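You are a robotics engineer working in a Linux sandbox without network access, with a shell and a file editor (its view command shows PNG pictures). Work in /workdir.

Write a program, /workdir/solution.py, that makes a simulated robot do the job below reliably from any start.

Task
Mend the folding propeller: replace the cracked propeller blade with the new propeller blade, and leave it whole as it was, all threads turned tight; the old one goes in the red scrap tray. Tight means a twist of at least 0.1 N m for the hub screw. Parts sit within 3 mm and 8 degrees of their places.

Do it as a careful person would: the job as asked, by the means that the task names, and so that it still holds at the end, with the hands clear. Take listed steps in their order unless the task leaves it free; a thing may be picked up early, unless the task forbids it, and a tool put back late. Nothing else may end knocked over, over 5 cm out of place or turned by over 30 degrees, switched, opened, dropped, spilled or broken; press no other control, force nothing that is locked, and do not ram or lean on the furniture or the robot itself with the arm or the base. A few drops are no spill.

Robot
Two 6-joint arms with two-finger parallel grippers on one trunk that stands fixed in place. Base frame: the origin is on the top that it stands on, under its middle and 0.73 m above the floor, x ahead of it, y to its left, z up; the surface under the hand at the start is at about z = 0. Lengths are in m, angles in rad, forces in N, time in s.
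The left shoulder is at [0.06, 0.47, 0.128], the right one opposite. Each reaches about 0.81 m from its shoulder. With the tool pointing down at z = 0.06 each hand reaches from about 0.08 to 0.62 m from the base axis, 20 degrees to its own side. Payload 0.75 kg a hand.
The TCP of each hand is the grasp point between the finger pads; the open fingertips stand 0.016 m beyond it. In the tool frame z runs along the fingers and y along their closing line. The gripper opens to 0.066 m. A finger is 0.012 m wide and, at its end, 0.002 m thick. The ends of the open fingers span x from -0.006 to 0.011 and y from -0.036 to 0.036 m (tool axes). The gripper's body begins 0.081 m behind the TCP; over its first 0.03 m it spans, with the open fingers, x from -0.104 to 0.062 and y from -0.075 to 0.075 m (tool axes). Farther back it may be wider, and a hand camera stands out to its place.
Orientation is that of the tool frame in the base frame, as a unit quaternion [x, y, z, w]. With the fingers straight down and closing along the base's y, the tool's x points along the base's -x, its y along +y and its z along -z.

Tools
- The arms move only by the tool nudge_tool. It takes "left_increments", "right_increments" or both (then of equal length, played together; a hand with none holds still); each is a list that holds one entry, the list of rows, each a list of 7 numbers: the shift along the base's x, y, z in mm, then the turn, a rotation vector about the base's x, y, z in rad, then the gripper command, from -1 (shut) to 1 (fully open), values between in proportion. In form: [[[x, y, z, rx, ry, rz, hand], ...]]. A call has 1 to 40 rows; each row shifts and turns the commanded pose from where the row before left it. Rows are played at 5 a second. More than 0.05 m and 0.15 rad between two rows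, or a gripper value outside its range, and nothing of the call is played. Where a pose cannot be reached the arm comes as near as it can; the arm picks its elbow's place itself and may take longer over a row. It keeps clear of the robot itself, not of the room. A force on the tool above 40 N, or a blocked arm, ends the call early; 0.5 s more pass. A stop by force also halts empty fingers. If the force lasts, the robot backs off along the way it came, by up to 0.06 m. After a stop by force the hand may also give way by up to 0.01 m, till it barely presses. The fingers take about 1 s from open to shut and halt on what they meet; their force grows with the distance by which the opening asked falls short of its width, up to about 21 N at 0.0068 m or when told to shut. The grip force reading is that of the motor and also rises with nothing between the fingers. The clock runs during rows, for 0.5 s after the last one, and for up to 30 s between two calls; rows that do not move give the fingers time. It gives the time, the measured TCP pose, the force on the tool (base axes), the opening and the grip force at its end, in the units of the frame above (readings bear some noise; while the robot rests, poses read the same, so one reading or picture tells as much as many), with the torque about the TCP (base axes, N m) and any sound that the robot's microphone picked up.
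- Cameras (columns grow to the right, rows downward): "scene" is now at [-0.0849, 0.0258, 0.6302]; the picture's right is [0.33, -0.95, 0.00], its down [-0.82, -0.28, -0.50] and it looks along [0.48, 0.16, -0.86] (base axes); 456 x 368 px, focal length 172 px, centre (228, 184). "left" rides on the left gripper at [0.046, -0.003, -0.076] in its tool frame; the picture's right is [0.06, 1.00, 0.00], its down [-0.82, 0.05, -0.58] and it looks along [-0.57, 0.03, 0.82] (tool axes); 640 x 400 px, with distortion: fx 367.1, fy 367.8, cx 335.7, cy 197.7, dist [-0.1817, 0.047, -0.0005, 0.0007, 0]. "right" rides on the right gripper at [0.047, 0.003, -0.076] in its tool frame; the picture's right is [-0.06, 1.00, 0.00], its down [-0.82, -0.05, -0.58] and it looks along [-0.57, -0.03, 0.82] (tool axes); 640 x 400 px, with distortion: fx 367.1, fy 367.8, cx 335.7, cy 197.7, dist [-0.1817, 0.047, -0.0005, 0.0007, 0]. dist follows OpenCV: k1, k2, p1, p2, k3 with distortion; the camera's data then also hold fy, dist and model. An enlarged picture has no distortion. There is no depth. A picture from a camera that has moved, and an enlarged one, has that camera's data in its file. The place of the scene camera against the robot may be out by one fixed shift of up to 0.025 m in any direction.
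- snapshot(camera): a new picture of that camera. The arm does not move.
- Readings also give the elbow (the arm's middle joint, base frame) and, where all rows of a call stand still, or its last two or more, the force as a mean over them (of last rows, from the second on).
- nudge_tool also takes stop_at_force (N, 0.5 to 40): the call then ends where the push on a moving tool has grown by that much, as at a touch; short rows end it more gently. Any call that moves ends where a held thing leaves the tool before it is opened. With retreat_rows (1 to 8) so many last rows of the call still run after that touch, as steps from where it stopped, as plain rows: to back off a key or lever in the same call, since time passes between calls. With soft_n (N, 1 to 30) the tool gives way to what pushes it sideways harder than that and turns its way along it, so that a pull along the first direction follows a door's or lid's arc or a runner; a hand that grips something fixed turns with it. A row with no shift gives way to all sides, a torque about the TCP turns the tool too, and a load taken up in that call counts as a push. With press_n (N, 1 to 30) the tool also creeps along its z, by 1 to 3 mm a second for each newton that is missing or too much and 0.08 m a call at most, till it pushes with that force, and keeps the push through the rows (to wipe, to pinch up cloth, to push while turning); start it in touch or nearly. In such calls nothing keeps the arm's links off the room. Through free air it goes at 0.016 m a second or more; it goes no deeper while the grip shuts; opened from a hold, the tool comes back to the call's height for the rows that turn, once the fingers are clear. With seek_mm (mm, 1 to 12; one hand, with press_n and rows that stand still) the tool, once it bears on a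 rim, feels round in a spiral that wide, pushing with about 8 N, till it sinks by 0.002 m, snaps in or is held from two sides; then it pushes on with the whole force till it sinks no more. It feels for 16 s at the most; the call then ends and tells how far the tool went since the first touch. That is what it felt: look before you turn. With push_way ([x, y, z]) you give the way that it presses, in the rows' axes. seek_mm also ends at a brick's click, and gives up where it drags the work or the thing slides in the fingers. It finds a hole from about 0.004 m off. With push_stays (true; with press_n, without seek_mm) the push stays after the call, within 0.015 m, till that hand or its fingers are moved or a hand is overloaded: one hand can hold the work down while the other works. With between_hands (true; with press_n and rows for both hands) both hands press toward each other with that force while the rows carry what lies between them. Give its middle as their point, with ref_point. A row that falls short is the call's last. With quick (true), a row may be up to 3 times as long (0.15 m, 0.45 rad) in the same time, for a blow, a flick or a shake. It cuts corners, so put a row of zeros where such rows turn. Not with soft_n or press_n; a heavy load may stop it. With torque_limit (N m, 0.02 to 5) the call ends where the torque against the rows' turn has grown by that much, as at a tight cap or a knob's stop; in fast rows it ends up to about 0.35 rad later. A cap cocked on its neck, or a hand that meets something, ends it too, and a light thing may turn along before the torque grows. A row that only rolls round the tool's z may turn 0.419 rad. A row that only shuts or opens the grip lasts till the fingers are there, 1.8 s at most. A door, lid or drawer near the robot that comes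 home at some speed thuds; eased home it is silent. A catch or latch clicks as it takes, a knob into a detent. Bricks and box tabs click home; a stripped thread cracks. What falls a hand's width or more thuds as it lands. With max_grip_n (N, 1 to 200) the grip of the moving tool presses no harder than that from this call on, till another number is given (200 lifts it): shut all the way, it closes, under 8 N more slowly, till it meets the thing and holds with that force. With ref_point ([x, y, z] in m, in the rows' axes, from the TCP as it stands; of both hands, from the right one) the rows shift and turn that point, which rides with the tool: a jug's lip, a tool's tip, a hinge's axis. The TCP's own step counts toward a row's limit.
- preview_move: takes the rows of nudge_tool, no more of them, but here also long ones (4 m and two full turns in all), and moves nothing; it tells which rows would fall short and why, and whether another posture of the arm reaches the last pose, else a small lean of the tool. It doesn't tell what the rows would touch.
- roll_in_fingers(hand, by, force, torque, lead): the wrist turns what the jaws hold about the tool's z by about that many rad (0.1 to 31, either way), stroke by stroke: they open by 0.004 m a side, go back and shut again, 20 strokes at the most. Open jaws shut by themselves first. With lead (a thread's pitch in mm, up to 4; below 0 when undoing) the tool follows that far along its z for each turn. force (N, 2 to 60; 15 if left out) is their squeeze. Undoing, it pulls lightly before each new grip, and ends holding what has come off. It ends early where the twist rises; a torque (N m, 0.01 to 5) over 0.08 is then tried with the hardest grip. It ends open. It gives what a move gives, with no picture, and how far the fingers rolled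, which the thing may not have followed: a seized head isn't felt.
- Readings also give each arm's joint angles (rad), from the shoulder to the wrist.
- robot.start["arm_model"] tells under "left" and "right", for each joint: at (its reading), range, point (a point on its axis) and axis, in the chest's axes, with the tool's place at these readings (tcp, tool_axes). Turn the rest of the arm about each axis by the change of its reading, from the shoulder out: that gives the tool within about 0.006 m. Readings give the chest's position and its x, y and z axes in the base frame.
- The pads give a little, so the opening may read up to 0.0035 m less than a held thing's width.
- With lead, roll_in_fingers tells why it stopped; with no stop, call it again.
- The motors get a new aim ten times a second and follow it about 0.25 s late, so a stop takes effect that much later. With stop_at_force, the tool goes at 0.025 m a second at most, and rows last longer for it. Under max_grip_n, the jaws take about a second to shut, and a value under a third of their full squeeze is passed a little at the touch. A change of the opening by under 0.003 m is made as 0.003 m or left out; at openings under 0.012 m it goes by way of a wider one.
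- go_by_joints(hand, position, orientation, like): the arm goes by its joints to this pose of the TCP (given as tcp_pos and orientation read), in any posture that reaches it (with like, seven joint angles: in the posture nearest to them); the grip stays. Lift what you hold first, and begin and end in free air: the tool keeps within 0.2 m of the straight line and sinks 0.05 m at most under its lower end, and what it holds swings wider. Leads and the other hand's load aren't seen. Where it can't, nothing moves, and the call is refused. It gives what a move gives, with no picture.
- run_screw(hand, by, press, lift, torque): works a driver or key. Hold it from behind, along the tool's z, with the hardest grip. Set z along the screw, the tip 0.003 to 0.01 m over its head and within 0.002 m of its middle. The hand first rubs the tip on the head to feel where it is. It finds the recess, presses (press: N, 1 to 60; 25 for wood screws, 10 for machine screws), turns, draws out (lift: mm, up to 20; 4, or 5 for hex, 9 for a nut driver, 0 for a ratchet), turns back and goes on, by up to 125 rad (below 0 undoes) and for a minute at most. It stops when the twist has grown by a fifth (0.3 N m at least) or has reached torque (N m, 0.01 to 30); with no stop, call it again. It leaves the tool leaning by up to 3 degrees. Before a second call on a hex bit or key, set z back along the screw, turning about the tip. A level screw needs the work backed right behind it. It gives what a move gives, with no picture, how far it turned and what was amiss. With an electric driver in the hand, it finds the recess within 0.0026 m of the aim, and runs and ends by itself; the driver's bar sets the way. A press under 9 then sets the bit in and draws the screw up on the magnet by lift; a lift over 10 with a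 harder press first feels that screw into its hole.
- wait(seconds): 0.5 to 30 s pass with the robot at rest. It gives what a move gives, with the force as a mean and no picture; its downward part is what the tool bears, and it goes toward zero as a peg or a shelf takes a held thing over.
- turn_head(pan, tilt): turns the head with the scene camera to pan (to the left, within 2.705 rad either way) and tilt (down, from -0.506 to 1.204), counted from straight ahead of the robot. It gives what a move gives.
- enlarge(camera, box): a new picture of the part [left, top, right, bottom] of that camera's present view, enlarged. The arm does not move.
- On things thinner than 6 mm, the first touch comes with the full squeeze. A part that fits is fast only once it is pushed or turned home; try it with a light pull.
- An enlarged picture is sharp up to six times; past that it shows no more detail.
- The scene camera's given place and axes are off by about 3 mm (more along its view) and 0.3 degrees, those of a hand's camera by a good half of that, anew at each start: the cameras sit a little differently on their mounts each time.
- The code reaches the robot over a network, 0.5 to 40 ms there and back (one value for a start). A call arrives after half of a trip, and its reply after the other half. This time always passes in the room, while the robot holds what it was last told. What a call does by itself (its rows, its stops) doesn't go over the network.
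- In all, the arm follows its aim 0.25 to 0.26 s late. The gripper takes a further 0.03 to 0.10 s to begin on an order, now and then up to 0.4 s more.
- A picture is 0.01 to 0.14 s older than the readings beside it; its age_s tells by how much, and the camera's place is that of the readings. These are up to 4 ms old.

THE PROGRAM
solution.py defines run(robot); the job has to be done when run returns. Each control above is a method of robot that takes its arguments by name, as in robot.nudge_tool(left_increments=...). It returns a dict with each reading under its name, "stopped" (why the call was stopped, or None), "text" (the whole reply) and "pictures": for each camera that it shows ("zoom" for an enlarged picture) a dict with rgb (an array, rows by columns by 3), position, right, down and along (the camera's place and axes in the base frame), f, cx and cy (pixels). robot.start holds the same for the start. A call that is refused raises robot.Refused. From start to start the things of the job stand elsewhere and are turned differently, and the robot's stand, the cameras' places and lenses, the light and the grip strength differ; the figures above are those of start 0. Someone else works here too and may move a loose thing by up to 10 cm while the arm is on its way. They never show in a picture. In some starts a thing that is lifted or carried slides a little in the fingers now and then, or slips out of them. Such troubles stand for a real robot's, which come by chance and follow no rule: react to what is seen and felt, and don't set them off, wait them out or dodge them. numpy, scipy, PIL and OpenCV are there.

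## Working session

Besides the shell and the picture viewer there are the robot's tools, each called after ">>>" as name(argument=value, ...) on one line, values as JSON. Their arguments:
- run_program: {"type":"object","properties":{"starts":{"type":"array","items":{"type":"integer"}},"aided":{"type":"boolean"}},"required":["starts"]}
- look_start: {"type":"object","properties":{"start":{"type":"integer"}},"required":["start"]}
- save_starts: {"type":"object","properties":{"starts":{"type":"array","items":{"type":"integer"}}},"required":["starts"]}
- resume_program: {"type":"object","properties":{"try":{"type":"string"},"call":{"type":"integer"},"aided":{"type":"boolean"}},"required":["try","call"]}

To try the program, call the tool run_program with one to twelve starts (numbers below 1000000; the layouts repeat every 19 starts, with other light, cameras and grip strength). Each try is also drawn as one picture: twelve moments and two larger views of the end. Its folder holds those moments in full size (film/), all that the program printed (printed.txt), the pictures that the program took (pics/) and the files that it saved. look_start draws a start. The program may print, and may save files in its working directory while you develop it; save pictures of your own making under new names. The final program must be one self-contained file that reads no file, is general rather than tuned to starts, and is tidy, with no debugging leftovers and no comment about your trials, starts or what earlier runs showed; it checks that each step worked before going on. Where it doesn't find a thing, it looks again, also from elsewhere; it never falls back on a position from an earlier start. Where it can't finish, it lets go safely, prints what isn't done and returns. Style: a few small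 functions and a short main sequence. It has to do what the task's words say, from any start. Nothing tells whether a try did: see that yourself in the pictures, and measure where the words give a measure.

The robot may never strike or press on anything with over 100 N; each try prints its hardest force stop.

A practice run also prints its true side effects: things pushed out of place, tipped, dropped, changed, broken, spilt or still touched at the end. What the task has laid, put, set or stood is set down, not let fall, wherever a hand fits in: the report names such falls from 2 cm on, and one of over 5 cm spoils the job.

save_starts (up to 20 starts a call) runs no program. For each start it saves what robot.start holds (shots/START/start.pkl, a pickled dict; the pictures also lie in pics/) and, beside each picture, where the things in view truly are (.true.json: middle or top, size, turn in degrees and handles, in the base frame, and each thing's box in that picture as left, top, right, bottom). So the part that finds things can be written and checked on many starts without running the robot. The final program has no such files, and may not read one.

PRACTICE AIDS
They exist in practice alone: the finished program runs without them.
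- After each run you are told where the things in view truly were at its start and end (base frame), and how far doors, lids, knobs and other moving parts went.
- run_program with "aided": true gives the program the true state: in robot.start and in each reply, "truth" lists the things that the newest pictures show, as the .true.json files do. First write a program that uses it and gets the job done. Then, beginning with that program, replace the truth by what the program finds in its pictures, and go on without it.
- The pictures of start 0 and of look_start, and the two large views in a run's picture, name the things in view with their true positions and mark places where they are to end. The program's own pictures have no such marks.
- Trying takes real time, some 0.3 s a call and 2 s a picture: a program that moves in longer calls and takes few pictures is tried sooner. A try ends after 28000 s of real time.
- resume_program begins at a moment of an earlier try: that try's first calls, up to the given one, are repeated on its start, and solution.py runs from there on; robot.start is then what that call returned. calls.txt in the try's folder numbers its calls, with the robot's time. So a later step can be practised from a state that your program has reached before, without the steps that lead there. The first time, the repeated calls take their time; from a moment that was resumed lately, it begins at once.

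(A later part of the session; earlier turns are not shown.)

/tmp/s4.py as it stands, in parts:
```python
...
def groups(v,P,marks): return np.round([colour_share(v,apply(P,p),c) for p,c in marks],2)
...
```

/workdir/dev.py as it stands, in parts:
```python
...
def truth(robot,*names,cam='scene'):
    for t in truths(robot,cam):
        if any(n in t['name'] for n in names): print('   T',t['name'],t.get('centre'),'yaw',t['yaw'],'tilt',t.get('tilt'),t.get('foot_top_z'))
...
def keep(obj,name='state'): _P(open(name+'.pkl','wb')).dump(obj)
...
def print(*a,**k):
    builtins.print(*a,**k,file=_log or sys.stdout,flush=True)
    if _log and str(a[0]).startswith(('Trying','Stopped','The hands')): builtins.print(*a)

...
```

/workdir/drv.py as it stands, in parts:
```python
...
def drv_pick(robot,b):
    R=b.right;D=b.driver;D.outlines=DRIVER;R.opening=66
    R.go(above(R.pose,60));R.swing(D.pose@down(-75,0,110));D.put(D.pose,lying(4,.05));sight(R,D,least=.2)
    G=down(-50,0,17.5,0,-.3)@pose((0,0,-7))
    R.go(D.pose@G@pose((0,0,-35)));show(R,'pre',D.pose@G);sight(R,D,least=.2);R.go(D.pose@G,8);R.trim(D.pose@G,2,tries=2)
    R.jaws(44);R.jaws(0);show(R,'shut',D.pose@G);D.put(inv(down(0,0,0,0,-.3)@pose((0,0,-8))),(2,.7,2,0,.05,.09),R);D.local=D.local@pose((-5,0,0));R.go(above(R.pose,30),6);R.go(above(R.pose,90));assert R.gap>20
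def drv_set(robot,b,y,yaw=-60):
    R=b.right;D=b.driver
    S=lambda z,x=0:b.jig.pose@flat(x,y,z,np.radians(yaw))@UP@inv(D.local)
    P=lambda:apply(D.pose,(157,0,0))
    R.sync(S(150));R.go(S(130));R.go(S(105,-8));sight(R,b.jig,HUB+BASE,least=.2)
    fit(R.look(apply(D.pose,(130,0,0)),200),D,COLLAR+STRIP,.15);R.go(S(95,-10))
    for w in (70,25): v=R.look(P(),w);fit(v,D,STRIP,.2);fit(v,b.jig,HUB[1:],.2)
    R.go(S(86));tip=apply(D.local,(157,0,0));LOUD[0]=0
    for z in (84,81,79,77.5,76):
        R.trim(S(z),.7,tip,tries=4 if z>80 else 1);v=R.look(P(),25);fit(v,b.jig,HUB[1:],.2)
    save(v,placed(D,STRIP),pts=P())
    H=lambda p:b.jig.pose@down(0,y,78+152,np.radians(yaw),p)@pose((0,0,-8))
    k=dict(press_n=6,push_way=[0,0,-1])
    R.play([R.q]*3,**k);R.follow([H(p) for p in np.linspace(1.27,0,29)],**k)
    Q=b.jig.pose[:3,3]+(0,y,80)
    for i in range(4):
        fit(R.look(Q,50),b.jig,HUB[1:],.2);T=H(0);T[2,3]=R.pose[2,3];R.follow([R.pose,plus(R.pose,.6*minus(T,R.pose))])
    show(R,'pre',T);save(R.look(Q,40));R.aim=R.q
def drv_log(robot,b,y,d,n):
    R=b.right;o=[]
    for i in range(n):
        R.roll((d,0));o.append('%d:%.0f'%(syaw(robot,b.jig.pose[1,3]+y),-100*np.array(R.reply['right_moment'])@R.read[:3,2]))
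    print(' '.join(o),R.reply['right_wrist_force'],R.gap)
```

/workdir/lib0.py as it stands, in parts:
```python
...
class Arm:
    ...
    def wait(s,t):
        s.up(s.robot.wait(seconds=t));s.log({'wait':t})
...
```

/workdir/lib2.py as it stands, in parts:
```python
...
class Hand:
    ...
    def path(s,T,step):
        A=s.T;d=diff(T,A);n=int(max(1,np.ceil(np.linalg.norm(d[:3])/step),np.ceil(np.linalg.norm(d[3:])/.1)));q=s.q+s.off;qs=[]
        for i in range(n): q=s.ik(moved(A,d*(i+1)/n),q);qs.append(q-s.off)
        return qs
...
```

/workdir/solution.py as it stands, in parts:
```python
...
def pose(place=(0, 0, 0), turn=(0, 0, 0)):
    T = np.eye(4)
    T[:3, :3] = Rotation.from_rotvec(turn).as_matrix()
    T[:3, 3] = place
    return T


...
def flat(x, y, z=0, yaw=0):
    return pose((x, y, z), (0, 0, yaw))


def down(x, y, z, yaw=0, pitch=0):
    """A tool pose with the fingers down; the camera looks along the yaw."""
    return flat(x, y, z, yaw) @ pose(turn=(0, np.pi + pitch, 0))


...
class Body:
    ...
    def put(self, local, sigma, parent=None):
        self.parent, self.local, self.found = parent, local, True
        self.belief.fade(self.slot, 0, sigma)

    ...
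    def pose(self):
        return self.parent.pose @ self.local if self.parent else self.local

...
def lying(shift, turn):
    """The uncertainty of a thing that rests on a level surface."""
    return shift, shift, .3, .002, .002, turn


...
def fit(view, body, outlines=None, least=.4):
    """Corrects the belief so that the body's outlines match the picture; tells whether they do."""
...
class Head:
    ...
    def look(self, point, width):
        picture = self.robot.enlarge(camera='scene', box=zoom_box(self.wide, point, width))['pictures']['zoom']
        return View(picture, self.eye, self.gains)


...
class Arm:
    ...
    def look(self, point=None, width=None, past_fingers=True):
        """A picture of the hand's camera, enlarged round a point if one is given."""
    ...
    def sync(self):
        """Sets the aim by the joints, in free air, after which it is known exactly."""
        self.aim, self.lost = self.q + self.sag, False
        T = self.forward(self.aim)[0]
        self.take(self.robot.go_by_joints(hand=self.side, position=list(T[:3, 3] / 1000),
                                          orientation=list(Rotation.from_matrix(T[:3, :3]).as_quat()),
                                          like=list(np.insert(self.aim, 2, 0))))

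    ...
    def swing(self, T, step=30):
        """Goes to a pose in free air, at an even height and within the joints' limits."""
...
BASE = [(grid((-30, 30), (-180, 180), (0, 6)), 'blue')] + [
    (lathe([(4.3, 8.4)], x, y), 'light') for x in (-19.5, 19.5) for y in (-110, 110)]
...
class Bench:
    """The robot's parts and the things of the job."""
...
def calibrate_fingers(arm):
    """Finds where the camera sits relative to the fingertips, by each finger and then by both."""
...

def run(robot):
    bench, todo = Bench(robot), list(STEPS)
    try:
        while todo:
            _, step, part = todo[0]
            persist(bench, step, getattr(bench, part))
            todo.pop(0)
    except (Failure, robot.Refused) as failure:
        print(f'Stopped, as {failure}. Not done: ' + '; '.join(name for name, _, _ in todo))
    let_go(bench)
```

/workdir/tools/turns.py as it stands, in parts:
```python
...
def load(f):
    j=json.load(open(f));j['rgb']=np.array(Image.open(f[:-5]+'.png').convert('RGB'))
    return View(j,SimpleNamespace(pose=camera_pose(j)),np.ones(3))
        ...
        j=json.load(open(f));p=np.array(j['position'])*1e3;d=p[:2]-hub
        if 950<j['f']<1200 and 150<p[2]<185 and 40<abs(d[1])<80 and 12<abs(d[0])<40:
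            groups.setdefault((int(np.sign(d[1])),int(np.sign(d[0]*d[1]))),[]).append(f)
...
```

```bash
cd /workdir && python - <<'E'
s=open('tools/turns.py').read()
a=s.index("        if 950<j['f']");b=s.index("    res={}")
s=s[:a]+"""        n=int(os.path.basename(f).split('_')[0])
        if 1015<j['f']<1140 and 150<p[2]<179 and 44<abs(d[1])<80 and abs(d[0])<45:
            side=int(np.sign(d[1]));ph=0
            if (side,0) in groups and ((side,1) in groups or n-int(os.path.basename(groups[side,0][-1]).split('_')[0])>150): ph=1
            groups.setdefault((side,ph),[]).append(f)
"""+s[b:]
open('tools/turns.py','w').write(s)
E
(OMP_NUM_THREADS=1 python tools/turns.py 111 145 146 147 148 149 150) > chk/t_a.txt 2>&1 &
(OMP_NUM_THREADS=1 python tools/turns.py 111 156 151 152 153 154 155) > chk/t_b.txt 2>&1; wait; cat chk/t_a.txt chk/t_b.txt
python - <<'E'
import json,numpy as np
for s in range(145,157):
    r=json.load(open(f'/workdir/chk/turns_111_{s}.json'))
    for side in (-1,1):
        o=[]
        for ph in (0,1):
            a=np.array(r[f'{side},{ph}']);way=1 if ph else -1
            d=way*(a[:-1,2]-a[1:,2]);d=(d+12)%90-12
            o.append((d,a))
        d,a=o[1]
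        print(s,side,'undone %.0f'%o[0][0].sum(),'tightened %.0f'%d.sum(),'past 6 turns %.0f'%(d.sum()-2160),'minL %.2f'%a[:,1].min(),'first',d[:3].round().astype(int),'last',d[-12:].round().astype(int))
E
```

```text
145 {'-1,0': 39, '1,0': 47, '-1,1': 41, '1,1': 49}
146 {'-1,0': 39, '1,0': 39, '-1,1': 41, '1,1': 42}
147 {'-1,0': 40, '1,0': 40, '-1,1': 43, '1,1': 43}
148 {'-1,0': 39, '1,0': 45, '-1,1': 42, '1,1': 47}
149 {'-1,0': 37, '1,0': 40, '-1,1': 43, '1,1': 48}
150 {'-1,0': 39, '1,0': 47, '-1,1': 43, '1,1': 48}
156 {'-1,0': 40, '1,0': 39, '-1,1': 43, '1,1': 44}
151 {'-1,0': 39, '1,0': 33, '-1,1': 37, '1,1': 46}
152 {'-1,0': 39, '1,0': 52, '-1,1': 42, '1,1': 56}
153 {'-1,0': 40, '1,0': 46, '-1,1': 43, '1,1': 53}
154 {'-1,0': 39, '1,0': 45, '-1,1': 42, '1,1': 49}
155 {'-1,0': 39, '1,0': 53, '-1,1': 41, '1,1': 57}
145 -1 undone 2223 tightened 2247 past 6 turns 87 minL 0.85 first [60 61 62] last [65 65 62 68 64 59 62 50  4  7  2  2]
145 1 undone 2256 tightened 2241 past 6 turns 81 minL 0.54 first [61 52 50] last [55 49 49 51 51 51 52 48  1 11  9  3]
146 -1 undone 2310 tightened 2215 past 6 turns 55 minL 0.84 first [63 52 63] last [66 63 59 61 62 59 61 45  2  0 14  5]
146 1 undone 2302 tightened 2218 past 6 turns 58 minL 0.59 first [67 61 61] last [66 56 60 65 61 62 43  7  3 -1  4  1]
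147 -1 undone 2343 tightened 2278 past 6 turns 118 minL 0.86 first [62 61 64] last [67 63 62 61 65 62  0 35  5  6  3  2]
147 1 undone 2303 tightened 2223 past 6 turns 63 minL 0.59 first [65 61 62] last [58 64 63 58 62 28 -1 34  6  5  4  2]
148 -1 undone 2323 tightened 2264 past 6 turns 104 minL 0.80 first [64 59 62] last [64 60 62 64 63 51  1 62 15  8  6  0]
148 1 undone 2297 tightened 2258 past 6 turns 98 minL 0.55 first [53 52 53] last [48 54 53 56 56 51 58 44  4 10  3  4]
149 -1 undone 2145 tightened 2262 past 6 turns 102 minL 0.77 first [63 59 62] last [62 62 63 58 64 45 -1 33  0  1 12  3]
149 1 undone 2303 tightened 2180 past 6 turns 20 minL 0.58 first [59 58 63] last [64 64  5  0 21 13  0 15  7  5  2  1]
150 -1 undone 2329 tightened 2272 past 6 turns 112 minL 0.82 first [63 61 61] last [64 65 59 64 64 37  6 42  8 10  0  6]
150 1 undone 2324 tightened 2273 past 6 turns 113 minL 0.54 first [58 46 54] last [55 51 55 52 54 55  4 24  2  7  6  3]
151 -1 undone 2334 tightened 1958 past 6 turns -202 minL 0.85 first [64 32 62] last [64 63 59 65 65 58 61 49 16  4 14  4]
151 1 undone 1661 tightened 1996 past 6 turns -164 minL 0.58 first [56 53 55] last [54 57 52 21 41 23  6  9  1  0  1  0]
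152 -1 undone 2338 tightened 2246 past 6 turns 86 minL 0.81 first [62 65 64] last [64 59 65 64 64 62  7 28  5  2  3  2]
152 1 undone 2318 tightened 2327 past 6 turns 167 minL 0.56 first [50 55 55] last [48 48 46 45 18  2 15  0 -1  1  0  1]
153 -1 undone 2304 tightened 2268 past 6 turns 108 minL 0.79 first [65 63 63] last [63 59 60 66 59 54 26  2  1  2  8 -2]
153 1 undone 2282 tightened 2351 past 6 turns 191 minL 0.57 first [53 53 54] last [53 54 54 58 54 21 14 -2  8  0  9  2]
154 -1 undone 2334 tightened 2246 past 6 turns 86 minL 0.83 first [57 61 66] last [61 61 66 60 62 64 32 33  7 10 -1  0]
154 1 undone 2318 tightened 2281 past 6 turns 121 minL 0.57 first [40 52 59] last [52 55 55 59 38 52  7  6 -1  1  1  0]
155 -1 undone 2332 tightened 2268 past 6 turns 108 minL 0.86 first [62 63 63] last [60 63 63 61 65 65 61 45  1  0 18  6]
155 1 undone 2326 tightened 2291 past 6 turns 131 minL 0.61 first [46 53 49] last [52 43 50  0 33 15  7  9 -1  1 -2  0]
156 -1 undone 2294 tightened 2264 past 6 turns 104 minL 0.66 first [57 61 63] last [62 63 62 63 64 30 55 -1  2 -3 20 -1]
156 1 undone 2302 tightened 2225 past 6 turns 65 minL 0.56 first [60 63 59] last [62 63 62 62 65 -1 -2 -1  7 -1  2 -1]
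```

```bash
cd /workdir && python - <<'E'
import json,glob,os,numpy as np
HUB={149:(355,-50),151:(305,-100)}
for s in HUB:
    r=json.load(open(f'chk/turns_111_{s}.json'));used={a[0] for v in r.values() for a in v}
    d=f'/workdir/runs/111_start{s}/pics'
    fs=sorted(glob.glob(d+'/*_zoom.json'),key=lambda f:int(os.path.basename(f).split('_')[0]))
    out=[]
    for f in fs:
        j=json.load(open(f));p=np.array(j['position'])*1e3-np.r_[HUB[s],0];n=int(os.path.basename(f).split('_')[0])
        if j['f']>930 and p[2]<215 and np.hypot(*p[:2])<100 and n not in used and n>650: out.append('%s:%.0f@%.0f,%.0f,%.0f'%(n,j['f'],*p))
    print(s,'left out:',' '.join(out))
    for side in(-1,1):
        a=np.array(r[f'{side},1']);print(side,list(zip(a[1:,0].astype(int).tolist(),((a[:-1,2]-a[1:,2]+12)%90-12).round().astype(int).tolist())))
E
```

```text
149 left out: 691:1058@-5,-66,196 694:971@-4,-66,183 917:1059@-1,66,196 920:970@-1,65,184 1098:1013@-1,65,192 1101:958@-2,66,183 1135:1022@0,65,192 1138:944@-1,65,181 1201:1014@-24,57,170
-1 [(706, 63), (710, 59), (714, 62), (718, 63), (721, 59), (724, 62), (727, 63), (730, 59), (735, 60), (739, 64), (743, 60), (747, 60), (750, 65), (753, 65), (757, 62), (761, 62), (765, 64), (770, 58), (774, 61), (778, 64), (782, 58), (785, 61), (789, 64), (793, 59), (797, 65), (801, 64), (805, 63), (809, 63), (813, 64), (817, 62), (820, 62), (823, 62), (826, 63), (835, 58), (845, 64), (856, 45), (865, -1), (874, 33), (883, 0), (891, 1), (901, 12), (909, 3)]
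1 [(928, 59), (932, 58), (937, 63), (941, 59), (944, 61), (948, 59), (952, 67), (956, 62), (960, 56), (964, 61), (967, 62), (971, 55), (974, 59), (978, 65), (983, 58), (987, 26), (991, 59), (995, 61), (999, 60), (1003, 41), (1007, 60), (1010, 58), (1014, 58), (1018, 63), (1022, 57), (1026, 66), (1031, 63), (1035, 54), (1039, -8), (1049, 60), (1053, 61), (1056, 61), (1060, 61), (1064, 58), (1067, 60), (1071, 64), (1080, 64), (1107, 5), (1109, 0), (1118, 21), (1145, 13), (1147, 0), (1157, 15), (1166, 7), (1175, 5), (1183, 2), (1192, 1)]
151 left out: 652:1139@-6,-68,196 655:1023@-5,-66,182 662:1142@17,-62,172 666:1144@19,-61,173 678:1145@20,-62,171 689:1143@19,-62,171 852:1139@2,66,201 855:1046@2,66,188 886:1146@-23,61,176 892:1145@-22,61,176 1004:1145@-22,60,177 1023:1144@-22,60,176 1075:1096@1,67,195 1078:1025@2,66,185 1104:1132@2,66,199 1107:1008@2,65,181
-1 [(674, 64), (681, 32), (686, 62), (693, 30), (697, 61), (700, 65), (703, 60), (707, 61), (710, 65), (714, 61), (718, 62), (721, 65), (725, 64), (729, 60), (732, 62), (735, 63), (739, 59), (743, 61), (747, 68), (752, 59), (756, 64), (759, 65), (762, 64), (765, 59), (768, 64), (771, 63), (774, 59), (778, 65), (782, 65), (792, 58), (800, 61), (808, 49), (816, 16), (825, 4), (835, 14), (844, 4)]
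1 [(864, 56), (867, 53), (871, 55), (876, 55), (880, 53), (883, 55), (889, 18), (896, 21), (899, 52), (902, 54), (905, 53), (908, 56), (911, 53), (915, 54), (919, 55), (923, 57), (926, 55), (929, 54), (933, 56), (937, 53), (940, 55), (944, 56), (947, 55), (950, 57), (953, 54), (956, 52), (959, 58), (962, 56), (966, 54), (969, 56), (972, 52), (975, 55), (979, 53), (983, 54), (986, 57), (995, 52), (1013, 21), (1032, 41), (1042, 23), (1051, 6), (1059, 9), (1085, 1), (1087, 0), (1113, 1), (1115, 0)]
```

```bash
cd /workdir && sed -i "s/if 1015<j\['f'\]<1140 and 150<p\[2\]<179 and 44<abs(d\[1\])<80 and abs(d\[0\])<45:/if 1005<j['f']<1170 and 150<p[2]<180 and 44<abs(d[1])<80 and abs(d[0])<45:/" tools/turns.py
(OMP_NUM_THREADS=1 python tools/turns.py 111 149) > chk/t_a.txt 2>&1 &
(OMP_NUM_THREADS=1 python tools/turns.py 111 151) > chk/t_b.txt 2>&1; wait
python - <<'E'
import json,numpy as np
for s in (149,151):
    r=json.load(open(f'/workdir/chk/turns_111_{s}.json'))
    for side in (-1,1):
        a=np.array(r[f'{side},1']);d=(a[:-1,2]-a[1:,2]+12)%90-12
        print(s,side,len(a),'past 6 turns %.0f'%(d.sum()-2160),d[-13:].round().astype(int))
E
python - <<'E'
import json,glob
for s in (10,):
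    for f in glob.glob(f'/workdir/shots/{s}/pics/*scene.true.json'):
        t=json.load(open(f));t=t if isinstance(t,list) else t.get('things',t)
        for a in t:
            if 'driver' in a['name'] or 'spinner' in a['name']: print(a)
E
grep -n 'class \|^def \|    def ' runs/082_start10/solution.py | head -90; cat runs/082_start10/printed.txt | tail -20; tail -n 110 runs/111_start149/calls.txt | awk '{printf "%s:%s ", $1,substr($4,1,4)}'
```

```text
149 -1 43 past 6 turns 102 [62 62 62 63 58 64 45 -1 33  0  1 12  3]
149 1 49 past 6 turns 23 [64 64  5  0 21 13  0 15  7  5  2  1  3]
151 -1 41 past 6 turns 102 [60 65 61 60 65 65 59 61 49 15  4 14  4]
151 1 50 past 6 turns 106 [57 53 58 53 33  9 23  6  9  1  0  1  0]
{'name': 'spinner cap', 'centre': [0.305, -0.1, 0.094], 'size': [0.055, 0.055, 0.035], 'yaw': -90.0, 'tilt': 0, 'foot_top_z': [0.076, 0.112], 'box': [264, 145, 280, 159]}
{'name': 'cross screwdriver', 'centre': [0.143, -0.237, 0.015], 'size': [0.204, 0.034, 0.031], 'yaw': 109.0, 'tilt': 0, 'foot_top_z': [0.0, 0.031], 'handles': [[0.162, -0.29, 0.015]], 'box': [278, 196, 336, 213]}
12:class Failure(Exception):
18:def pose(place=(0, 0, 0), turn=(0, 0, 0)):
25:def frame(place, axes):
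29:def flat(x, y, z=0, yaw=0):
33:def down(x, y, z, yaw=0, pitch=0):
38:def above(T, height):
42:def apply(T, points):
46:def minus(A, B):
51:def plus(T, step):
57:def yaw_of(T):
61:def wrap(angle):
65:def adjoint(T):
71:def lathe(profile, x=0, y=0, n=48):
76:def grid(xs, ys, zs):
82:class Belief:
85:    def __init__(self):
89:    def enrol(self, member, sigma):
94:    def fade(self, slot, keep, sigma):
99:    def correct(self, step):
104:class Body:
107:    def __init__(self, belief, name='', outlines=(), marks=()):
112:    def put(self, local, sigma, parent=None):
116:    def correct(self, step):
120:    def pose(self):
123:    def twists(self):
129:def lying(shift, turn):
141:def white_balance(rgb):
148:class View:
151:    def __init__(self, picture, eye, gains, blinds=()):
163:    def pixels(self, P, limit=2.):
174:    def project(self, points):
177:    def shows(self, u):
180:    def rim(self, hull, step=5):
195:    def outline(self, hull):
205:    def channels(self):
210:    def colours(self):
220:    def chart(self, colour, xs, ys, z):
226:    def edges(self, channel, u, normal, reach):
239:    def best_shift(self, outlines, radius):
258:def placed(body, outlines):
262:def pixel_slopes(view, points):
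269:def fit(view, body, outlines=None, least=.4):
309:def find(view, body, centre, radius, yaws=np.arange(-np.pi, np.pi, .035), cell=2):
327:def camera_pose(picture):
331:def zoom_box(view, point, width):
339:class Head:
342:    def __init__(self, robot, belief):
350:    def look(self, point, width, blinds=()):
367:def finger(gap, side, length, margin=0):
374:class Arm:
377:    def __init__(self, robot, belief, side):
395:    def limit_swing(self):
407:    def forward(self, q):
416:    def jacobian(self, q, point=(0, 0, 0)):
421:    def inverse(self, T, q):
432:    def correct(self, step):
436:    def offset(self):
440:    def pose(self):
443:    def twists(self):
448:    def take(self, reply):
455:    def look(self, point=None, width=None, blinds=None):
470:    def rows(self, aims, openings):
475:    def send(self, aims, openings=None, **options):
486:    def sync(self, T=None):
495:    def solve(self, T, q):
498:    def plan(self, T, margin=1.):
506:    def play(self, qs, **options):
519:    def line(self, T, step):
527:    def go(self, T, step=25, **options):
530:    def follow(self, poses, **options):
537:    def swing(self, T, step=30):
549:    def trim(self, T, slack=1., point=(0, 0, 0), tries=6):
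567:    def roll(self, *moves, rate=.14, **options):
576:    def jaws(self, opening, **options):
583:def handle(profile):
591:def aerofoil(profile):
625:class Bench:
628:    def __init__(self, robot):
639:def calibrate_fingers(arm):
646:def survey(bench):
664:def middle(thing, outlines):
669:def sight(arm, thing, outlines=None, width=None, least=.4):
674:def close_in(arm, thing, goal, heights, outlines=None, width=None, slack=1.):
684:def attach(thing, arm, sigma):
688:def detach(thing):
694:def pr(d): return str(np.round(np.r_[d[:3],np.degrees(d[3:])],1))
695:def save(v,outlines=(),name='o',pts=None):
703:def fit(view,body,outlines=None,least=.4):
710:def show(a,tag='',T=None):
712:def truths(robot,cam='scene'): return robot.snapshot(camera=cam).get('truth',[])
[ 268.4 -103.1  114.4    0.1 -179.5    0.7]
  fit1 screwdriver True 72 194 rel [ 0.4 -5.  -1.5  0.2  4.9 -6.6] at [ 150.4 -235.4   -0.4    0.    -0.   108.9]
pre r t1321 [  2.6 -12.   31.5  -0.5   0.1   0.1] F [1.  0.9 5.2] gap 66.0  
  fit2 screwdriver True 100 218 rel [-2.2 -0.8  1.2  0.1 -0.  -0. ] at [ 151.9 -233.8   -0.6    0.    -0.   109. ]
shut r t1326 [ 0.8 -0.7 -0.7  0.4 -0.  -0.2] F [0.  1.6 2.6] gap 31.7  
  fit3 jig True 113 180 rel [ 4.  -1.8 -1.9  0.2  0.4 -0.3] at [ 313.7 -101.7    0.4   -0.1   -0.1    0. ]
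  fit4 screwdriver True 47 109 rel [ 0.4  0.3 -0.5  2.  -0.8  0.5] at [ 303.5 -120.3  258.8   47.    82.9  -47. ]
  fit5 screwdriver True 51 80 rel [-0.  -0.1 -0.2 -0.1  0.   0. ] at [ 303.3 -119.   253.2   46.6   80.9  -46.8]
  fit6 jig True 155 236 rel [ 0.3  0.6  0.1 -0.   0.   0.1] at [ 313.6 -101.8    0.3   -0.1   -0.1    0. ]
  fit7 screwdriver True 54 84 rel [-0.  -0.1 -0.1 -0.1  0.   0. ] at [ 302.8 -119.   253.7   46.5   80.9  -46.7]
  fit8 jig True 161 240 rel [-0.   0.1  0.1 -0.  -0.   0. ] at [ 313.6 -101.7    0.3   -0.1   -0.1    0. ]
pre r t1356 [ 6.5 -0.8  0.   0.2 -0.8 -0.6] F [ 1.8  0.6 18. ] gap 30.7  
35:-10 35:-9 35:-47 35:-68 35:-91 39:-89 44:-83 48:-78 52:-74 57:-73 61:-60 65:-60 69:-56 74:-54 78:-43 82:-39 87:-30 91:-28 95:-21 100:-15 104:-15 109:-10 113:-8 117:-9 122:-9 126:-6 130:-3 134:-7 138:-9 142:-6 146:-1 150:-8 154:-7 158:-9 162:-6 167:-8 171:-9 175:-8 179:-8 -177:-11 -173:-8 -169:-10 -165:-8 -161:-7 [-0.6, 3.8, 21.4] 30.200000000000003
1078:nudg 1079:nudg 1080:wait 1081:enla 1082:wait 1083:enla 1084:nudg 1085:nudg 1086:nudg 1087:nudg 1088:nudg 1089:nudg 1090:nudg 1091:nudg 1092:wait 1093:enla 1094:nudg 1095:nudg 1096:nudg 1097:nudg 1098:nudg 1099:nudg 1100:nudg 1101:wait 1102:enla 1103:nudg 1104:nudg 1105:nudg 1106:nudg 1107:nudg 1108:nudg 1109:nudg 1110:wait 1111:enla 1112:nudg 1113:nudg 1114:nudg 1115:nudg 1116:nudg 1117:nudg 1118:wait 1119:enla 1120:nudg 1121:nudg 1122:nudg 1123:nudg 1124:nudg 1125:nudg 1126:nudg 1127:wait 1128:enla 1129:nudg 1130:nudg 1131:nudg 1132:nudg 1133:nudg 1134:nudg 1135:nudg 1136:wait 1137:enla 1138:nudg 1139:nudg 1140:wait 1141:snap 1142:nudg 1143:wait 1144:snap 1145:wait 1146:wait 1147:nudg 1148:nudg 1149:enla 1150:enla 1151:nudg 1152:wait 1153:snap 1154:nudg 1155:wait 1156:snap 1157:nudg 1158:wait 1159:enla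 1160:nudg 1161:nudg 1162:nudg 1163:nudg 1164:nudg 1165:nudg 1166:nudg 1167:nudg 1168:wait 1169:enla 1170:wait 1171:enla 1172:nudg 1173:wait 1174:enla 1175:nudg 1176:nudg 1177:nudg 1178:nudg 1179:nudg 1180:nudg 1181:nudg 1182:nudg 1183:nudg 1184:wait 1185:enla 1186:nudg 1187:nudg 
```

>>> save_starts(starts=[149])

```text
shots/149: start.pkl, pics/000_scene.true.json, pics/000_right.true.json, pics/000_left.true.json
```

```bash
cd /workdir && sed -n 339,660p runs/082_start10/solution.py
```

```text
class Head:
    """The scene camera."""

    def __init__(self, robot, belief):
        self.robot, self.eye = robot, Body(belief)
        robot.turn_head(pan=0, tilt=.95)
        picture = self.robot.snapshot(camera='scene')['pictures']['scene']
        self.eye.put(camera_pose(picture), (14, 14, 14, .006, .006, .006))
        self.gains = white_balance(picture['rgb'])
        self.wide = View(picture, self.eye, self.gains)

    def look(self, point, width, blinds=()):
        picture = self.robot.enlarge(camera='scene', box=zoom_box(self.wide, point, width))['pictures']['zoom']
        return View(picture, self.eye, self.gains, blinds)


# ---------------------------------------------------------------- arms

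JOINTS = [0, 1, 3, 4, 5, 6]
STIFFNESS = np.array([43, 265, 227, 10, 37, 10])
FRICTION_BAND = np.array([2.3, 10, 7, 2.3, 3.8, 2.3]) / 1000
JITTER = np.array([.5, 1.5, 1.5, 1, 1, 1]) / 1000
OFFSET_SIGMA = np.array([.035, .025, .025, .04, .05, .04])
FLEX_SIGMA = np.array([2, 3, 3, 4, 5, 4]) / 1000
FULL_OPEN = 66
STRAIGHT_ELBOW = .7


def finger(gap, side, length, margin=0):
    """The hull of one finger, in the tool's axes, from its tip back by so many mm."""
    return np.vstack([grid((-1.3 - .3 * back - margin, 9 + .185 * back + margin),
                           side * (gap / 2 + np.array([.07 * back - margin, 1.6 + .4 * back + margin])),
                           [16 - back]) for back in (0, length)])


class Arm:
    """One arm.  q is what the motors read, aim what they are told and offset what lies between q and the links."""

    def __init__(self, robot, belief, side):
        self.robot, self.belief, self.side = robot, belief, side
        model, chest = robot.start['arm_model'][side], np.array(robot.start['chest position'])
        self.zero, self.limits = np.array(model['at'])[JOINTS], np.array(model['range'])[JOINTS]
        self.pivots = 1000 * (np.array(model['point'])[JOINTS] + chest)
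        self.axes = np.array([axis / norm(axis) for axis in np.array(model['axis'])[JOINTS]])
        self.tool = frame(1000 * (model['tcp'] + chest), model['tool_axes'])
        self.error, self.lead, self.opening = np.zeros(12), np.zeros(6), FULL_OPEN
        belief.enrol(self, np.r_[OFFSET_SIGMA, FLEX_SIGMA])
        self.take(robot.start)
        self.aim, self.q_seen = self.q, self.q
        picture = robot.start['pictures'][side]
        self.mount = inv(self.read) @ camera_pose(picture)
        self.eye, self.gains = Body(belief), white_balance(picture['rgb'])
        self.eye.put(self.mount, (2, 2, 2, .003, .003, .003), self)
        self.wide = View(picture, self.eye, self.gains)
        self.limit_swing()

    def limit_swing(self):
        """Finds how far the shoulder may swing toward the trunk."""
        free, blocked = self.q[0], 2.
        for _ in range(8):
            swing = (free + blocked) / 2
            rows = self.rows([np.r_[angle, self.q[1:]] for angle in np.linspace(self.q[0], swing, 6)], [FULL_OPEN] * 6)
            if 'every row is in reach' in self.robot.preview_move(**{self.side + '_increments': [rows]}):
                free = swing
            else:
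                blocked = swing
        self.limits[0, 1] = free

    def forward(self, q):
        """The tool pose at these joint angles, and each joint's twist."""
        T, twists = np.eye(4), []
        for pivot, axis, angle in zip(self.pivots, self.axes, q - self.zero):
            way = T[:3, :3] @ axis
            twists.append(np.r_[np.cross(apply(T, pivot), way), way])
            T = T @ pose(pivot, axis * angle) @ pose(-pivot)
        return T @ self.tool, np.transpose(twists)

    def jacobian(self, q, point=(0, 0, 0)):
        T, J = self.forward(q)
        T = T @ pose(point)
        return T, np.vstack([J[:3] + np.cross(J[3:].T, T[:3, 3]).T, J[3:]])

    def inverse(self, T, q):
        scale = np.repeat([.001, 1], 3)
        for _ in range(40):
            now, J = self.jacobian(q)
            miss, J = minus(T, now) * scale, J * scale[:, None]
            if norm(miss) < 1e-6:
                break
            step = solve(J.T @ J + 1e-5 * np.eye(6), J.T @ miss)
            q = q + step / max(1, np.abs(step).max() / .3)
        return q

    def correct(self, step):
        self.error = self.error + step

    @property
    def offset(self):
        return self.error[:6] + self.error[6:]

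    @property
    def pose(self):
        return self.forward(self.q + self.offset)[0]

    def twists(self):
        G = np.zeros((6, len(self.belief.cov)))
        G[:, self.slot] = np.tile(self.forward(self.q + self.offset)[1], 2)
        return G

    def take(self, reply):
        self.reply, self.joints = reply, np.array(reply[self.side + '_joint angles'])[JOINTS]
        self.read = pose(1000 * np.array(reply[self.side + '_tcp_pos']),
                         Rotation.from_quat(reply[self.side + '_orientation']).as_rotvec())
        self.q, self.gap = self.inverse(self.read, self.joints), 1000 * reply[self.side + '_finger_gap']
        return reply

    def look(self, point=None, width=None, blinds=None):
        """A picture of the hand's camera, enlarged round a point if one is given."""
        if point is None:
            picture = self.robot.snapshot(camera=self.side)['pictures'][self.side]
        else:
            picture = self.robot.enlarge(camera=self.side, box=zoom_box(self.wide, point, width))['pictures']['zoom']
        self.q = self.inverse(camera_pose(picture) @ inv(self.mount), self.q)
        keep = np.exp(-norm((self.q - self.q_seen) * [1, 1, 1, 1, 1, .3]) / .5 - .02)
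        self.belief.fade(self.slot[6:], keep, FLEX_SIGMA * np.sqrt(1 - keep ** 2))
        self.error[6:] *= keep
        self.q_seen = self.q
        if blinds is None:
            blinds = [apply(self.pose, finger(self.gap, side, 72, .7)) for side in (-1, 1)]
        return View(picture, self.eye, self.gains, blinds)

    def rows(self, aims, openings):
        poses = [self.forward(aim)[0] for aim in [self.aim, *aims]]
        return [[*map(float, minus(B, A)), float(np.clip(2 * opening / FULL_OPEN - 1, -1, 1))]
                for A, B, opening in zip(poses, poses[1:], openings)]

    def send(self, aims, openings=None, **options):
        """Plays a list of joint aims; gives the reason of an early stop, if any."""
        openings = openings or [self.opening] * len(aims)
        for i in range(0, len(aims), 40):
            rows = self.rows(aims[i:i + 40], openings[i:i + 40])
            stop = self.take(self.robot.nudge_tool(**{self.side + '_increments': [rows]}, **options))['stopped']
            self.aim, self.opening = self.q if stop else aims[i:i + 40][-1], openings[i:i + 40][-1]
            if stop:
                return stop
        return None

    def sync(self, T=None):
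        """Moves by the joints, through free air, after which the aim is known exactly."""
        self.aim = self.q if T is None else self.plan(T, 0)
        T = self.forward(self.aim)[0]
        self.take(self.robot.go_by_joints(hand=self.side, position=list(T[:3, 3] / 1000),
                                          orientation=list(Rotation.from_matrix(T[:3, :3]).as_quat()),
                                          like=list(np.insert(self.aim, 2, 0))))
        self.lead = np.zeros(6)

    def solve(self, T, q):
        return self.inverse(T, q + self.offset) - self.offset

    def plan(self, T, margin=1.):
        """The joint angles for a pose, or None where it is not in easy reach."""
        q = self.solve(T, np.array([.9, .2, 1.4, 0, 1.4, 0]))
        q[5] = wrap(q[5])
        room = margin * np.array([.025, .1, .1, .1, .08, .05])
        within = np.all((q > self.limits[:, 0] + room) & (q < self.limits[:, 1] - room)) and q[2] > STRAIGHT_ELBOW
        return q if within and norm(minus(T, self.forward(q + self.offset)[0])) < .01 else None

    def play(self, qs, **options):
        """Runs through joint angles, with each aim ahead of its joint by the friction band."""
        start, joints, lead = self.q, self.joints, self.lead
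        sag, aims = self.aim - start - lead * FRICTION_BAND, []
        for before, q in zip([start, *qs], qs):
            lead = np.clip(lead + (q - before) / .0005, -1, 1)
            aims.append(q + sag + lead * FRICTION_BAND)
        stop = self.send(aims, **options)
        moved = self.joints - joints
        stuck = np.clip((self.aim - sag - start - moved) / FRICTION_BAND, -1, 1)
        self.lead = np.where((np.abs(moved) > .004) & (moved * lead > 0), lead, stuck)
        return stop

    def line(self, T, step):
        A, qs = self.pose, [self.q]
        way = minus(T, A)
        count = int(np.ceil(max(norm(way[:3]) / step, norm(way[3:]) / .1, 1)))
        for share in np.arange(1, count + 1) / count:
            qs.append(self.solve(plus(A, way * share), qs[-1]))
        return qs[1:]

    def go(self, T, step=25, **options):
        return self.play(self.line(T, step), **options)

    def follow(self, poses, **options):
        """Makes the steps between these poses from where the hand is, even if something holds it up."""
        qs = [self.solve(poses[0], self.q)]
        for T in poses[1:]:
            qs.append(self.solve(T, qs[-1]))
        return self.play([self.q + q - qs[0] for q in qs[1:]], **options)

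    def swing(self, T, step=30):
        """Goes to a pose in free air on a line in joint space, which stays within the joints' limits."""
        q = self.plan(T, .3)
        if q is None:
            raise Failure(f'the {self.side} arm cannot reach {T[:3, 3].round()}')
        poses = [self.forward(between)[0] for between in np.linspace(self.q, q, 9)]
        ways = np.array([minus(B, A) for A, B in zip(poses, poses[1:])])
        count = int(8 * max(norm(ways[:, :3], axis=1).max() / step, norm(ways[:, 3:], axis=1).max() / .11)) + 1
        stop = self.play(list(np.linspace(self.q, q, count + 1)[1:]))
        if stop or np.abs(self.q - q).max() > .06:
            raise Failure(f'the {self.side} arm was held up on its way: {stop}')

    def trim(self, T, slack=1., point=(0, 0, 0), tries=6):
        """Closes in on a pose, each time with the few joints that do so best; tells whether it got there."""
        weight = 1 / (slack * np.array([.4, .4, .8, .01, .01, .01]))
        subsets = [[j for j in range(6) if bits >> j & 1] for bits in range(1, 64)]
        for attempt in range(tries + 1):
            now, J = self.jacobian(self.q + self.offset, point)
            miss, J = minus(T @ pose(point), now) * weight, J * weight[:, None]
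            if norm(miss) < 1.3 or attempt == tries or norm(miss[:3] / weight[:3]) > 15:
                return norm(miss) < 3
            options = []
            for use in subsets:
                step = np.zeros(6)
                step[use] = solve(J[:, use].T @ J[:, use] + np.eye(len(use)) / .03 ** 2, J[:, use].T @ miss)
                jitter = JITTER * np.where(step * self.lead > .8 * np.abs(step), 1, 1.5)
                cost = norm(miss - J @ step) ** 2 + norm(step / .03) ** 2 + norm((J * jitter)[:, use]) ** 2
                options.append((cost, tuple(step)))
            self.play([self.q + min(options)[1]])

    def roll(self, *moves, rate=.14, **options):
        """Turns the last joint alone through pairs of angle and opening."""
        aims, openings = [self.aim], []
        for angle, opening in moves:
            count = max(1, int(np.ceil(abs(angle) / rate)))
            aims += [aims[-1] + np.eye(6)[5] * angle * i / count for i in range(1, count + 1)]
            openings += [opening] * count
        return self.send(aims[1:], openings, **options)

    def jaws(self, opening, **options):
        self.send([self.aim], [opening], **options)
        return self.gap


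# ---------------------------------------------------------------- the things

def handle(profile):
    """Rounded square sections along x; the driver's axis is the x axis, 15.5 above the table."""
    angle = np.arange(32) * np.pi / 16
    square = np.c_[np.cos(angle), np.sin(angle)]
    square /= norm(square, 3.2, axis=1, keepdims=True)
    return np.vstack([np.c_[np.full(32, x), square * [r, .91 * r] + [0, 15.5]] for x, r in profile])


def aerofoil(profile):
    return np.vstack([grid([x], sides, [5]) for x, *sides in profile])


BASE = [(grid((-30, 30), (-180, 180), (0, 6)), 'blue')] + [
    (lathe([(4.3, 8.4)], x, y), 'light') for x in (-19.5, 19.5) for y in (-110, 110)]
CAP = [(lathe([(26.7, 0), (26.7, 7.3), (14.5, 14.3)]), 'orange'),
       (lathe([(14, 14), (14, 25), (11.4, 31.2), (6.5, 34.3), (2, 36)]), 'orange')]
HUB = [(lathe([(27, 72), (27, 75.3), (26.3, 76)]), 'any'), (lathe([(7.5, 76), (7.5, 87.5)]), 'any'),
       (lathe([(3, 88), (3, 98)]), 'any')] + [(lathe([(5.25, 76), (5.25, 78.7), (4.4, 80)], 0, y), 'any') for y in (-18, 18)]
TRAY = [(grid((-115, 115), (-37.5, 37.5), (0, 22)), 'red')]
DRIVER = [(handle([(-102, 7), (-100, 12), (-96, 15.5), (-90, 16.8), (-84, 17)]), 'yellow'),
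          (handle([(-84, 17), (-50, 17), (-40, 15.8), (-20, 12.2)]), 'dark'),
          (handle([(-20, 12.2), (-8, 13.3), (-2, 12), (2, 7)]), 'yellow'),
          (handle([(2, 3), (97, 3), (102, .5)]), 'dark')]
BLADE = [(lathe([(12, 0), (12, 10)]), 'solid'),
         (aerofoil([(25, -9, 9), (50, -14, 14), (75, -16.5, 16.5), (110, -15, 15), (145, -10, 10), (162, -6, 6), (168, -2, 2)]), 'solid')]

JIG_MARKS = [(grid((-24, -18), np.r_[-150:-59:15, 60:151:15], [6]), 'blue'), (lathe([(10, 88), (20, 88)], n=8), 'orange'),
             (grid([-42], np.r_[-170:171:20], [0]), 'mat')]
TRAY_MARKS = [(grid(np.r_[-108:109:18], (-28, 0, 28), [15]), 'red'), (grid((-130, 130), (-20, 0, 20), [15]), 'mat')]
DRIVER_MARKS = [(grid((-95, -89), (-8, 0, 8), [18]), 'yellow'), (grid((-13, -5), (-6, 0, 6), [18]), 'yellow'),
                (grid(np.r_[-75:-25:12], (-8, 8), [18]), 'solid'), (grid(np.r_[20:91:10], [0], [15]), 'solid'),
                (grid(np.r_[-90:91:20], (-28, 28), [15]), 'mat')]
BLADE_MARKS = [(grid((150, 155, 160), (-2, 2), [5]), 'orange'),
               (np.vstack([grid(np.r_[-6:140:12], [0], [5]), grid((60, 80, 100), (-10, 10), [5])]), 'solid'),
               (np.vstack([grid(np.r_[0:161:20], (-24, 24), [5]), grid((-22, 178), (-8, 0, 8), [5])]), 'mat')]


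# ---------------------------------------------------------------- the bench

SAFE_Z = 170


class Bench:
    """The robot's parts and the things of the job."""

    def __init__(self, robot):
        self.robot, self.belief = robot, Belief()
        self.left, self.right = (Arm(robot, self.belief, side) for side in ('left', 'right'))
        self.head = Head(robot, self.belief)
        self.jig = Body(self.belief, 'jig', BASE, JIG_MARKS)
        self.cap = Body(self.belief, 'cap', CAP)
        self.tray = Body(self.belief, 'tray', TRAY, TRAY_MARKS)
        self.driver = Body(self.belief, 'screwdriver', DRIVER, DRIVER_MARKS)
        self.new = Body(self.belief, 'new blade', BLADE, BLADE_MARKS)


def calibrate_fingers(arm):
    """Finds where the camera sits relative to the fingertips."""
    fingers = Body(arm.belief, 'fingers', [(finger(arm.gap, side, 50), 'dark') for side in (-1, 1)])
    fingers.put(pose(), np.zeros(6), arm)
    return fit(arm.look(apply(arm.pose, (2, 0, 14)), 105, blinds=()), fingers)


def survey(bench):
    head, jig = bench.head, bench.jig
    view = head.look(np.array([250, -30, 0]), 900)
    place, score = find(view, jig, (250, -30), 370)
    jig.put(place, lying(30, .06))
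    capped = BASE + [(hull + (0, 0, 75), channel) for hull, channel in CAP]
    fit(head.look(place[:3, 3], 450), jig, capped)
    for thing in (bench.tray, bench.driver, bench.new):
        place, score = find(view, thing, (250, -30), 370)
        thing.put(place, lying(10, .06))
        print(thing.name, score)
        fit(head.look(place[:3, 3], 380), thing, least=.25)
    arm = bench.right
    for hover in (down(-25, 0, 170), down(-90, -110, 170, .6, -.2), down(-20, 10, 150, -.5)):
        arm.swing(jig.pose @ hover)
```

```bash
cd /workdir && python - <<'E'
s=open('runs/082_start10/solution.py').read()
s=s[:s.rindex('def run(robot):')]
s=s.replace("S=lambda z,x=0:b.jig.pose@flat(x,y,z,np.radians(yaw))@UP@inv(D.local)",
 "TL=flat(0,y,78)@pose(turn=LEAN)@flat(0,-y,-78)\n    S=lambda z,x=0:b.jig.pose@TL@flat(x,y,z,np.radians(yaw))@UP@inv(D.local)")
s=s.replace("H=lambda p:b.jig.pose@down(","H=lambda p:b.jig.pose@TL@down(").replace("STRAIGHT_ELBOW = .7","STRAIGHT_ELBOW = .3")
s+='''
START,HUBXY,DRV,Y=149,(355,-50),(229,-258,85),18
LEAN=np.array([.83,-.56,0])*.13
class Wrapped:
    def __init__(s,r,start): s.r,s.start,s.Refused=r,start,r.Refused
    def __getattr__(s,k): return getattr(s.r,k)
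def run(robot):
    first=pickle.load(open('/workdir/shots/%d/start.pkl'%START,'rb'))
    r=dict(robot.nudge_tool(right_increments=[[[0,0,25,0,0,0,-.4545]]*4+[[0,0,0,0,0,0,1]]*8]))
    r['arm_model'],r['chest position']=first['arm_model'],first['chest position']
    r['pictures']={c:robot.snapshot(camera=c)['pictures'][c] for c in('left','right')}
    truth(robot,'spinner','driver','hub')
    robot=Wrapped(robot,r);b=Bench(robot);R=b.right;R.sync();print(calibrate_fingers(R))
    b.jig.put(flat(*HUBXY),lying(1,.005));b.driver.put(flat(*DRV[:2],0,np.radians(DRV[2])),lying(1,.01))
    for hover in (down(-25,0,170),down(-60,-110,170,.6,-.2),down(-20,10,150,-.5)):
        R.swing(b.jig.pose@hover);robot.wait(seconds=.5);fit(R.look(),b.jig,BASE+HUB,.25)
    drv_pick(robot,b);drv_set(robot,b,Y);keep(b)
    drv_log(robot,b,Y,-.035,50)
'''
open('twist_test.py','w').write(s)
E
cp twist_test.py solution.py; sed -n 1134,1140p runs/111_start149/calls.txt
```

```text
1134 1402.5 s nudge_tool
1135 1405.6 s nudge_tool
1136 1406.6 s wait
1137 1406.6 s enlarge
1138 1408.3 s nudge_tool
1139 1411.6 s nudge_tool
1140 1412.6 s wait
```

>>> resume_program(try="111_start149", call=1137, aided=true)

```text
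start 149: the program ran to its end; ended at 1501 s after 181 calls; force stops 1, the hardest at 56 N; side effects: pr driver is still touched; picture: runs/113_start149/film.png
truly, at the start (base frame, m): propeller blade middle [0.355, 0.046, 0.067], turned 90.0 degrees; propeller blade middle [0.175, 0.003, 0.005], turned -171.0 degrees; hub plate middle [0.355, -0.05, 0.08], turned -90.0 degrees; spinner cap middle [0.355, -0.05, 0.094], turned -90.0 degrees; cracked propeller blade middle [0.355, -0.146, 0.067], turned -90.0 degrees; scrap top [0.424, 0.05, 0.004], turned -90.0 degrees; red scrap tray middle [0.424, 0.05, 0.011], turned -90.0 degrees; screw block middle [0.433, -0.214, 0.004], turned -109.0 degrees; cross screwdriver middle [0.229, -0.258, 0.015], turned 85.0 degrees; propeller leaflet middle [0.626, 0.082, 0.133], turned -86.0 degrees; lens cap middle [0.275, 0.405, 0.006], turned -90.0 degrees; camera lens middle [0.46, 0.405, 0.015], turned -90.0 degrees; large silver thumb nut middle [0.275, 0.48, 0.007], turned -90.0 degrees; gimbal yoke middle [0.62, -0.38, 0.033], turned -92.0 degrees
truly, at the end (base frame, m): propeller blade middle [0.356, 0.046, 0.067], turned 89.0 degrees; propeller blade middle [0.354, -0.146, 0.067], turned -91.0 degrees; hub plate middle [0.355, -0.049, 0.08], turned -93.0 degrees; hub screw middle [0.355, -0.032, 0.073], turned -65.0 degrees; hub screw middle [0.355, -0.068, 0.073], turned -26.0 degrees; spinner cap middle [0.42, -0.344, 0.018], turned -89.0 degrees; cracked propeller blade middle [0.425, 0.046, 0.009], turned -90.0 degrees; scrap top [0.424, 0.05, 0.004], turned -91.0 degrees; cross screwdriver middle [0.336, -0.025, 0.097], turned -169.0 degrees; red scrap tray middle [0.424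, 0.05, 0.011], turned -91.0 degrees; lens cap middle [0.275, 0.405, 0.006], turned -90.0 degrees; screw block middle [0.433, -0.214, 0.004], turned -109.0 degrees; large silver thumb nut middle [0.275, 0.48, 0.007], turned -90.0 degrees; camera lens middle [0.46, 0.405, 0.015], turned -90.0 degrees; propeller leaflet middle [0.626, 0.082, 0.133], turned -86.0 degrees; pan motor middle [0.275, 0.555, 0.01], turned -90.0 degrees
   T hub plate [0.355, -0.049, 0.08] yaw -93.0 tilt 0 [0.072, 0.088]
   T hub screw [0.355, -0.032, 0.073] yaw -65.0 tilt 0 [0.065, 0.08]
   T hub screw [0.355, -0.068, 0.073] yaw -26.0 tilt 0 [0.065, 0.08]
   T spinner cap [0.42, -0.344, 0.018] yaw -89.0 tilt 0 [0.0, 0.035]
  fit1 fingers True 145 154 rel [ 0.1 -2.2 -2.9  0.   0.  -0. ] at [ 355.   -30.5  193.6  -83.7 -157.7   -1.6]
True
  fit2 jig True 135 367 rel [ 61.7 -15.9   7.2   0.4   7.9   0.8] at [355.1 -49.9  -0.    0.    0.    0. ]
  fit3 jig False 12 242 rel [-0. -0.  0.  0. -0.  0.] at [355.1 -49.9  -0.    0.    0.    0. ]
  fit4 jig False 10 306 rel [-0.  0.  0. -0. -0.  0.] at [355.1 -49.9  -0.    0.    0.    0. ]
  fit5 screwdriver False 2 193 rel [ 0.  0.  0. -0. -0.  0.] at [ 229. -258.    0.    0.   -0.   85.]
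pre r t1429 [ -0.4 -12.5  33.7  -0.2   0.2   0.2] F [0.2 0.2 5. ] gap 65.9  
  fit6 screwdriver True 94 172 rel [ 23.3 -14.9 -13.2   0.8   1.5  -0.4] at [ 211.9 -269.5    0.1   -0.     0.    85.8]
  !! right t1433.5 stopped in row 1 (right hand): the force on the tool passed its limit at 56 N (the readings are from after the 
shut r t1435 [-3.   0.9  1.8  0.5  1.6 -0.5] F [-2.7 -0.6  3.8] gap 32.4  
  fit7 jig True 37 184 rel [-15.2   1.7   2.4  -0.6  -2.2   0.1] at [355.8 -49.7  -0.    0.    0.1   0.3]
  fit8 screwdriver True 32 111 rel [-0.8  0.   1.3 -0.3 -3.7  3. ] at [339.2 -50.3 258.6  51.5  82.9 -43.4]
  fit9 screwdriver True 22 82 rel [ 0.1 -0.  -0.  -0.  -0.1  0.1] at [334.4 -48.8 248.9  52.3  80.7 -40.8]
  fit10 jig True 53 101 rel [-0.6  2.5  0.2 -0.2 -0.1  0.3] at [355.8 -49.8  -0.    0.    0.1   0.3]
  fit11 screwdriver True 18 86 rel [ 0. -0.  0. -0. -0.  0.] at [333.1 -48.4 250.6  52.3  80.8 -40.3]
  fit12 jig True 55 99 rel [-0.   0.1  0.2  0.  -0.   0. ] at [355.8 -49.8  -0.    0.    0.1   0.3]
pre r t1464 [ 0.8 -0.   0.2 -0.  -0.5  0.4] F [-10.3  -2.7  14.1] gap 32.8  
0:-11 0:-16 0:-25 0:-16 0:-22 0:-19 0:-16 0:-17 0:-19 0:-21 0:-17 0:-18 0:-20 0:-13 0:-19 0:-17 0:-12 0:-14 0:-8 -65:-3 -65:-7 -65:-21 -65:-15 -65:-16 -65:-2 -65:-9 -65:-10 -65:-27 -65:-19 -65:-28 -65:-21 -65:-24 -65:-31 -65:-32 -65:-28 -65:-30 -65:-30 -65:-33 -65:-35 -65:-32 -65:-34 -65:-36 -65:-32 -65:-35 -65:-35 -65:-41 -65:-33 -65:-32 -65:-37 -65:-39 [1.3, 9.5, 2.7] 32.800000000000004
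```

```bash
cd /workdir && cp solution_final_111.py solution.py && python - <<'E'
import cv2,glob,numpy as np
fs=sorted(glob.glob('runs/113_start149/v*.png'));print(fs)
ims=[cv2.resize(cv2.imread(f),(480,300)) for f in [fs[i] for i in (1,2,3,6,8,9,11,12,13)]]
cv2.imwrite('chk/m.png',np.vstack([np.hstack(ims[i:i+3]) for i in (0,3,6)]))
E
```

```text
['runs/113_start149/v001_fingers.png', 'runs/113_start149/v002_jig.png', 'runs/113_start149/v003_jig.png', 'runs/113_start149/v004_jig.png', 'runs/113_start149/v005_screwdriver.png', 'runs/113_start149/v006_screwdriver.png', 'runs/113_start149/v007_jig.png', 'runs/113_start149/v008_screwdriver.png', 'runs/113_start149/v009_screwdriver.png', 'runs/113_start149/v010_jig.png', 'runs/113_start149/v011_screwdriver.png', 'runs/113_start149/v012_jig.png', 'runs/113_start149/v013_o.png', 'runs/113_start149/v014_o.png']
```

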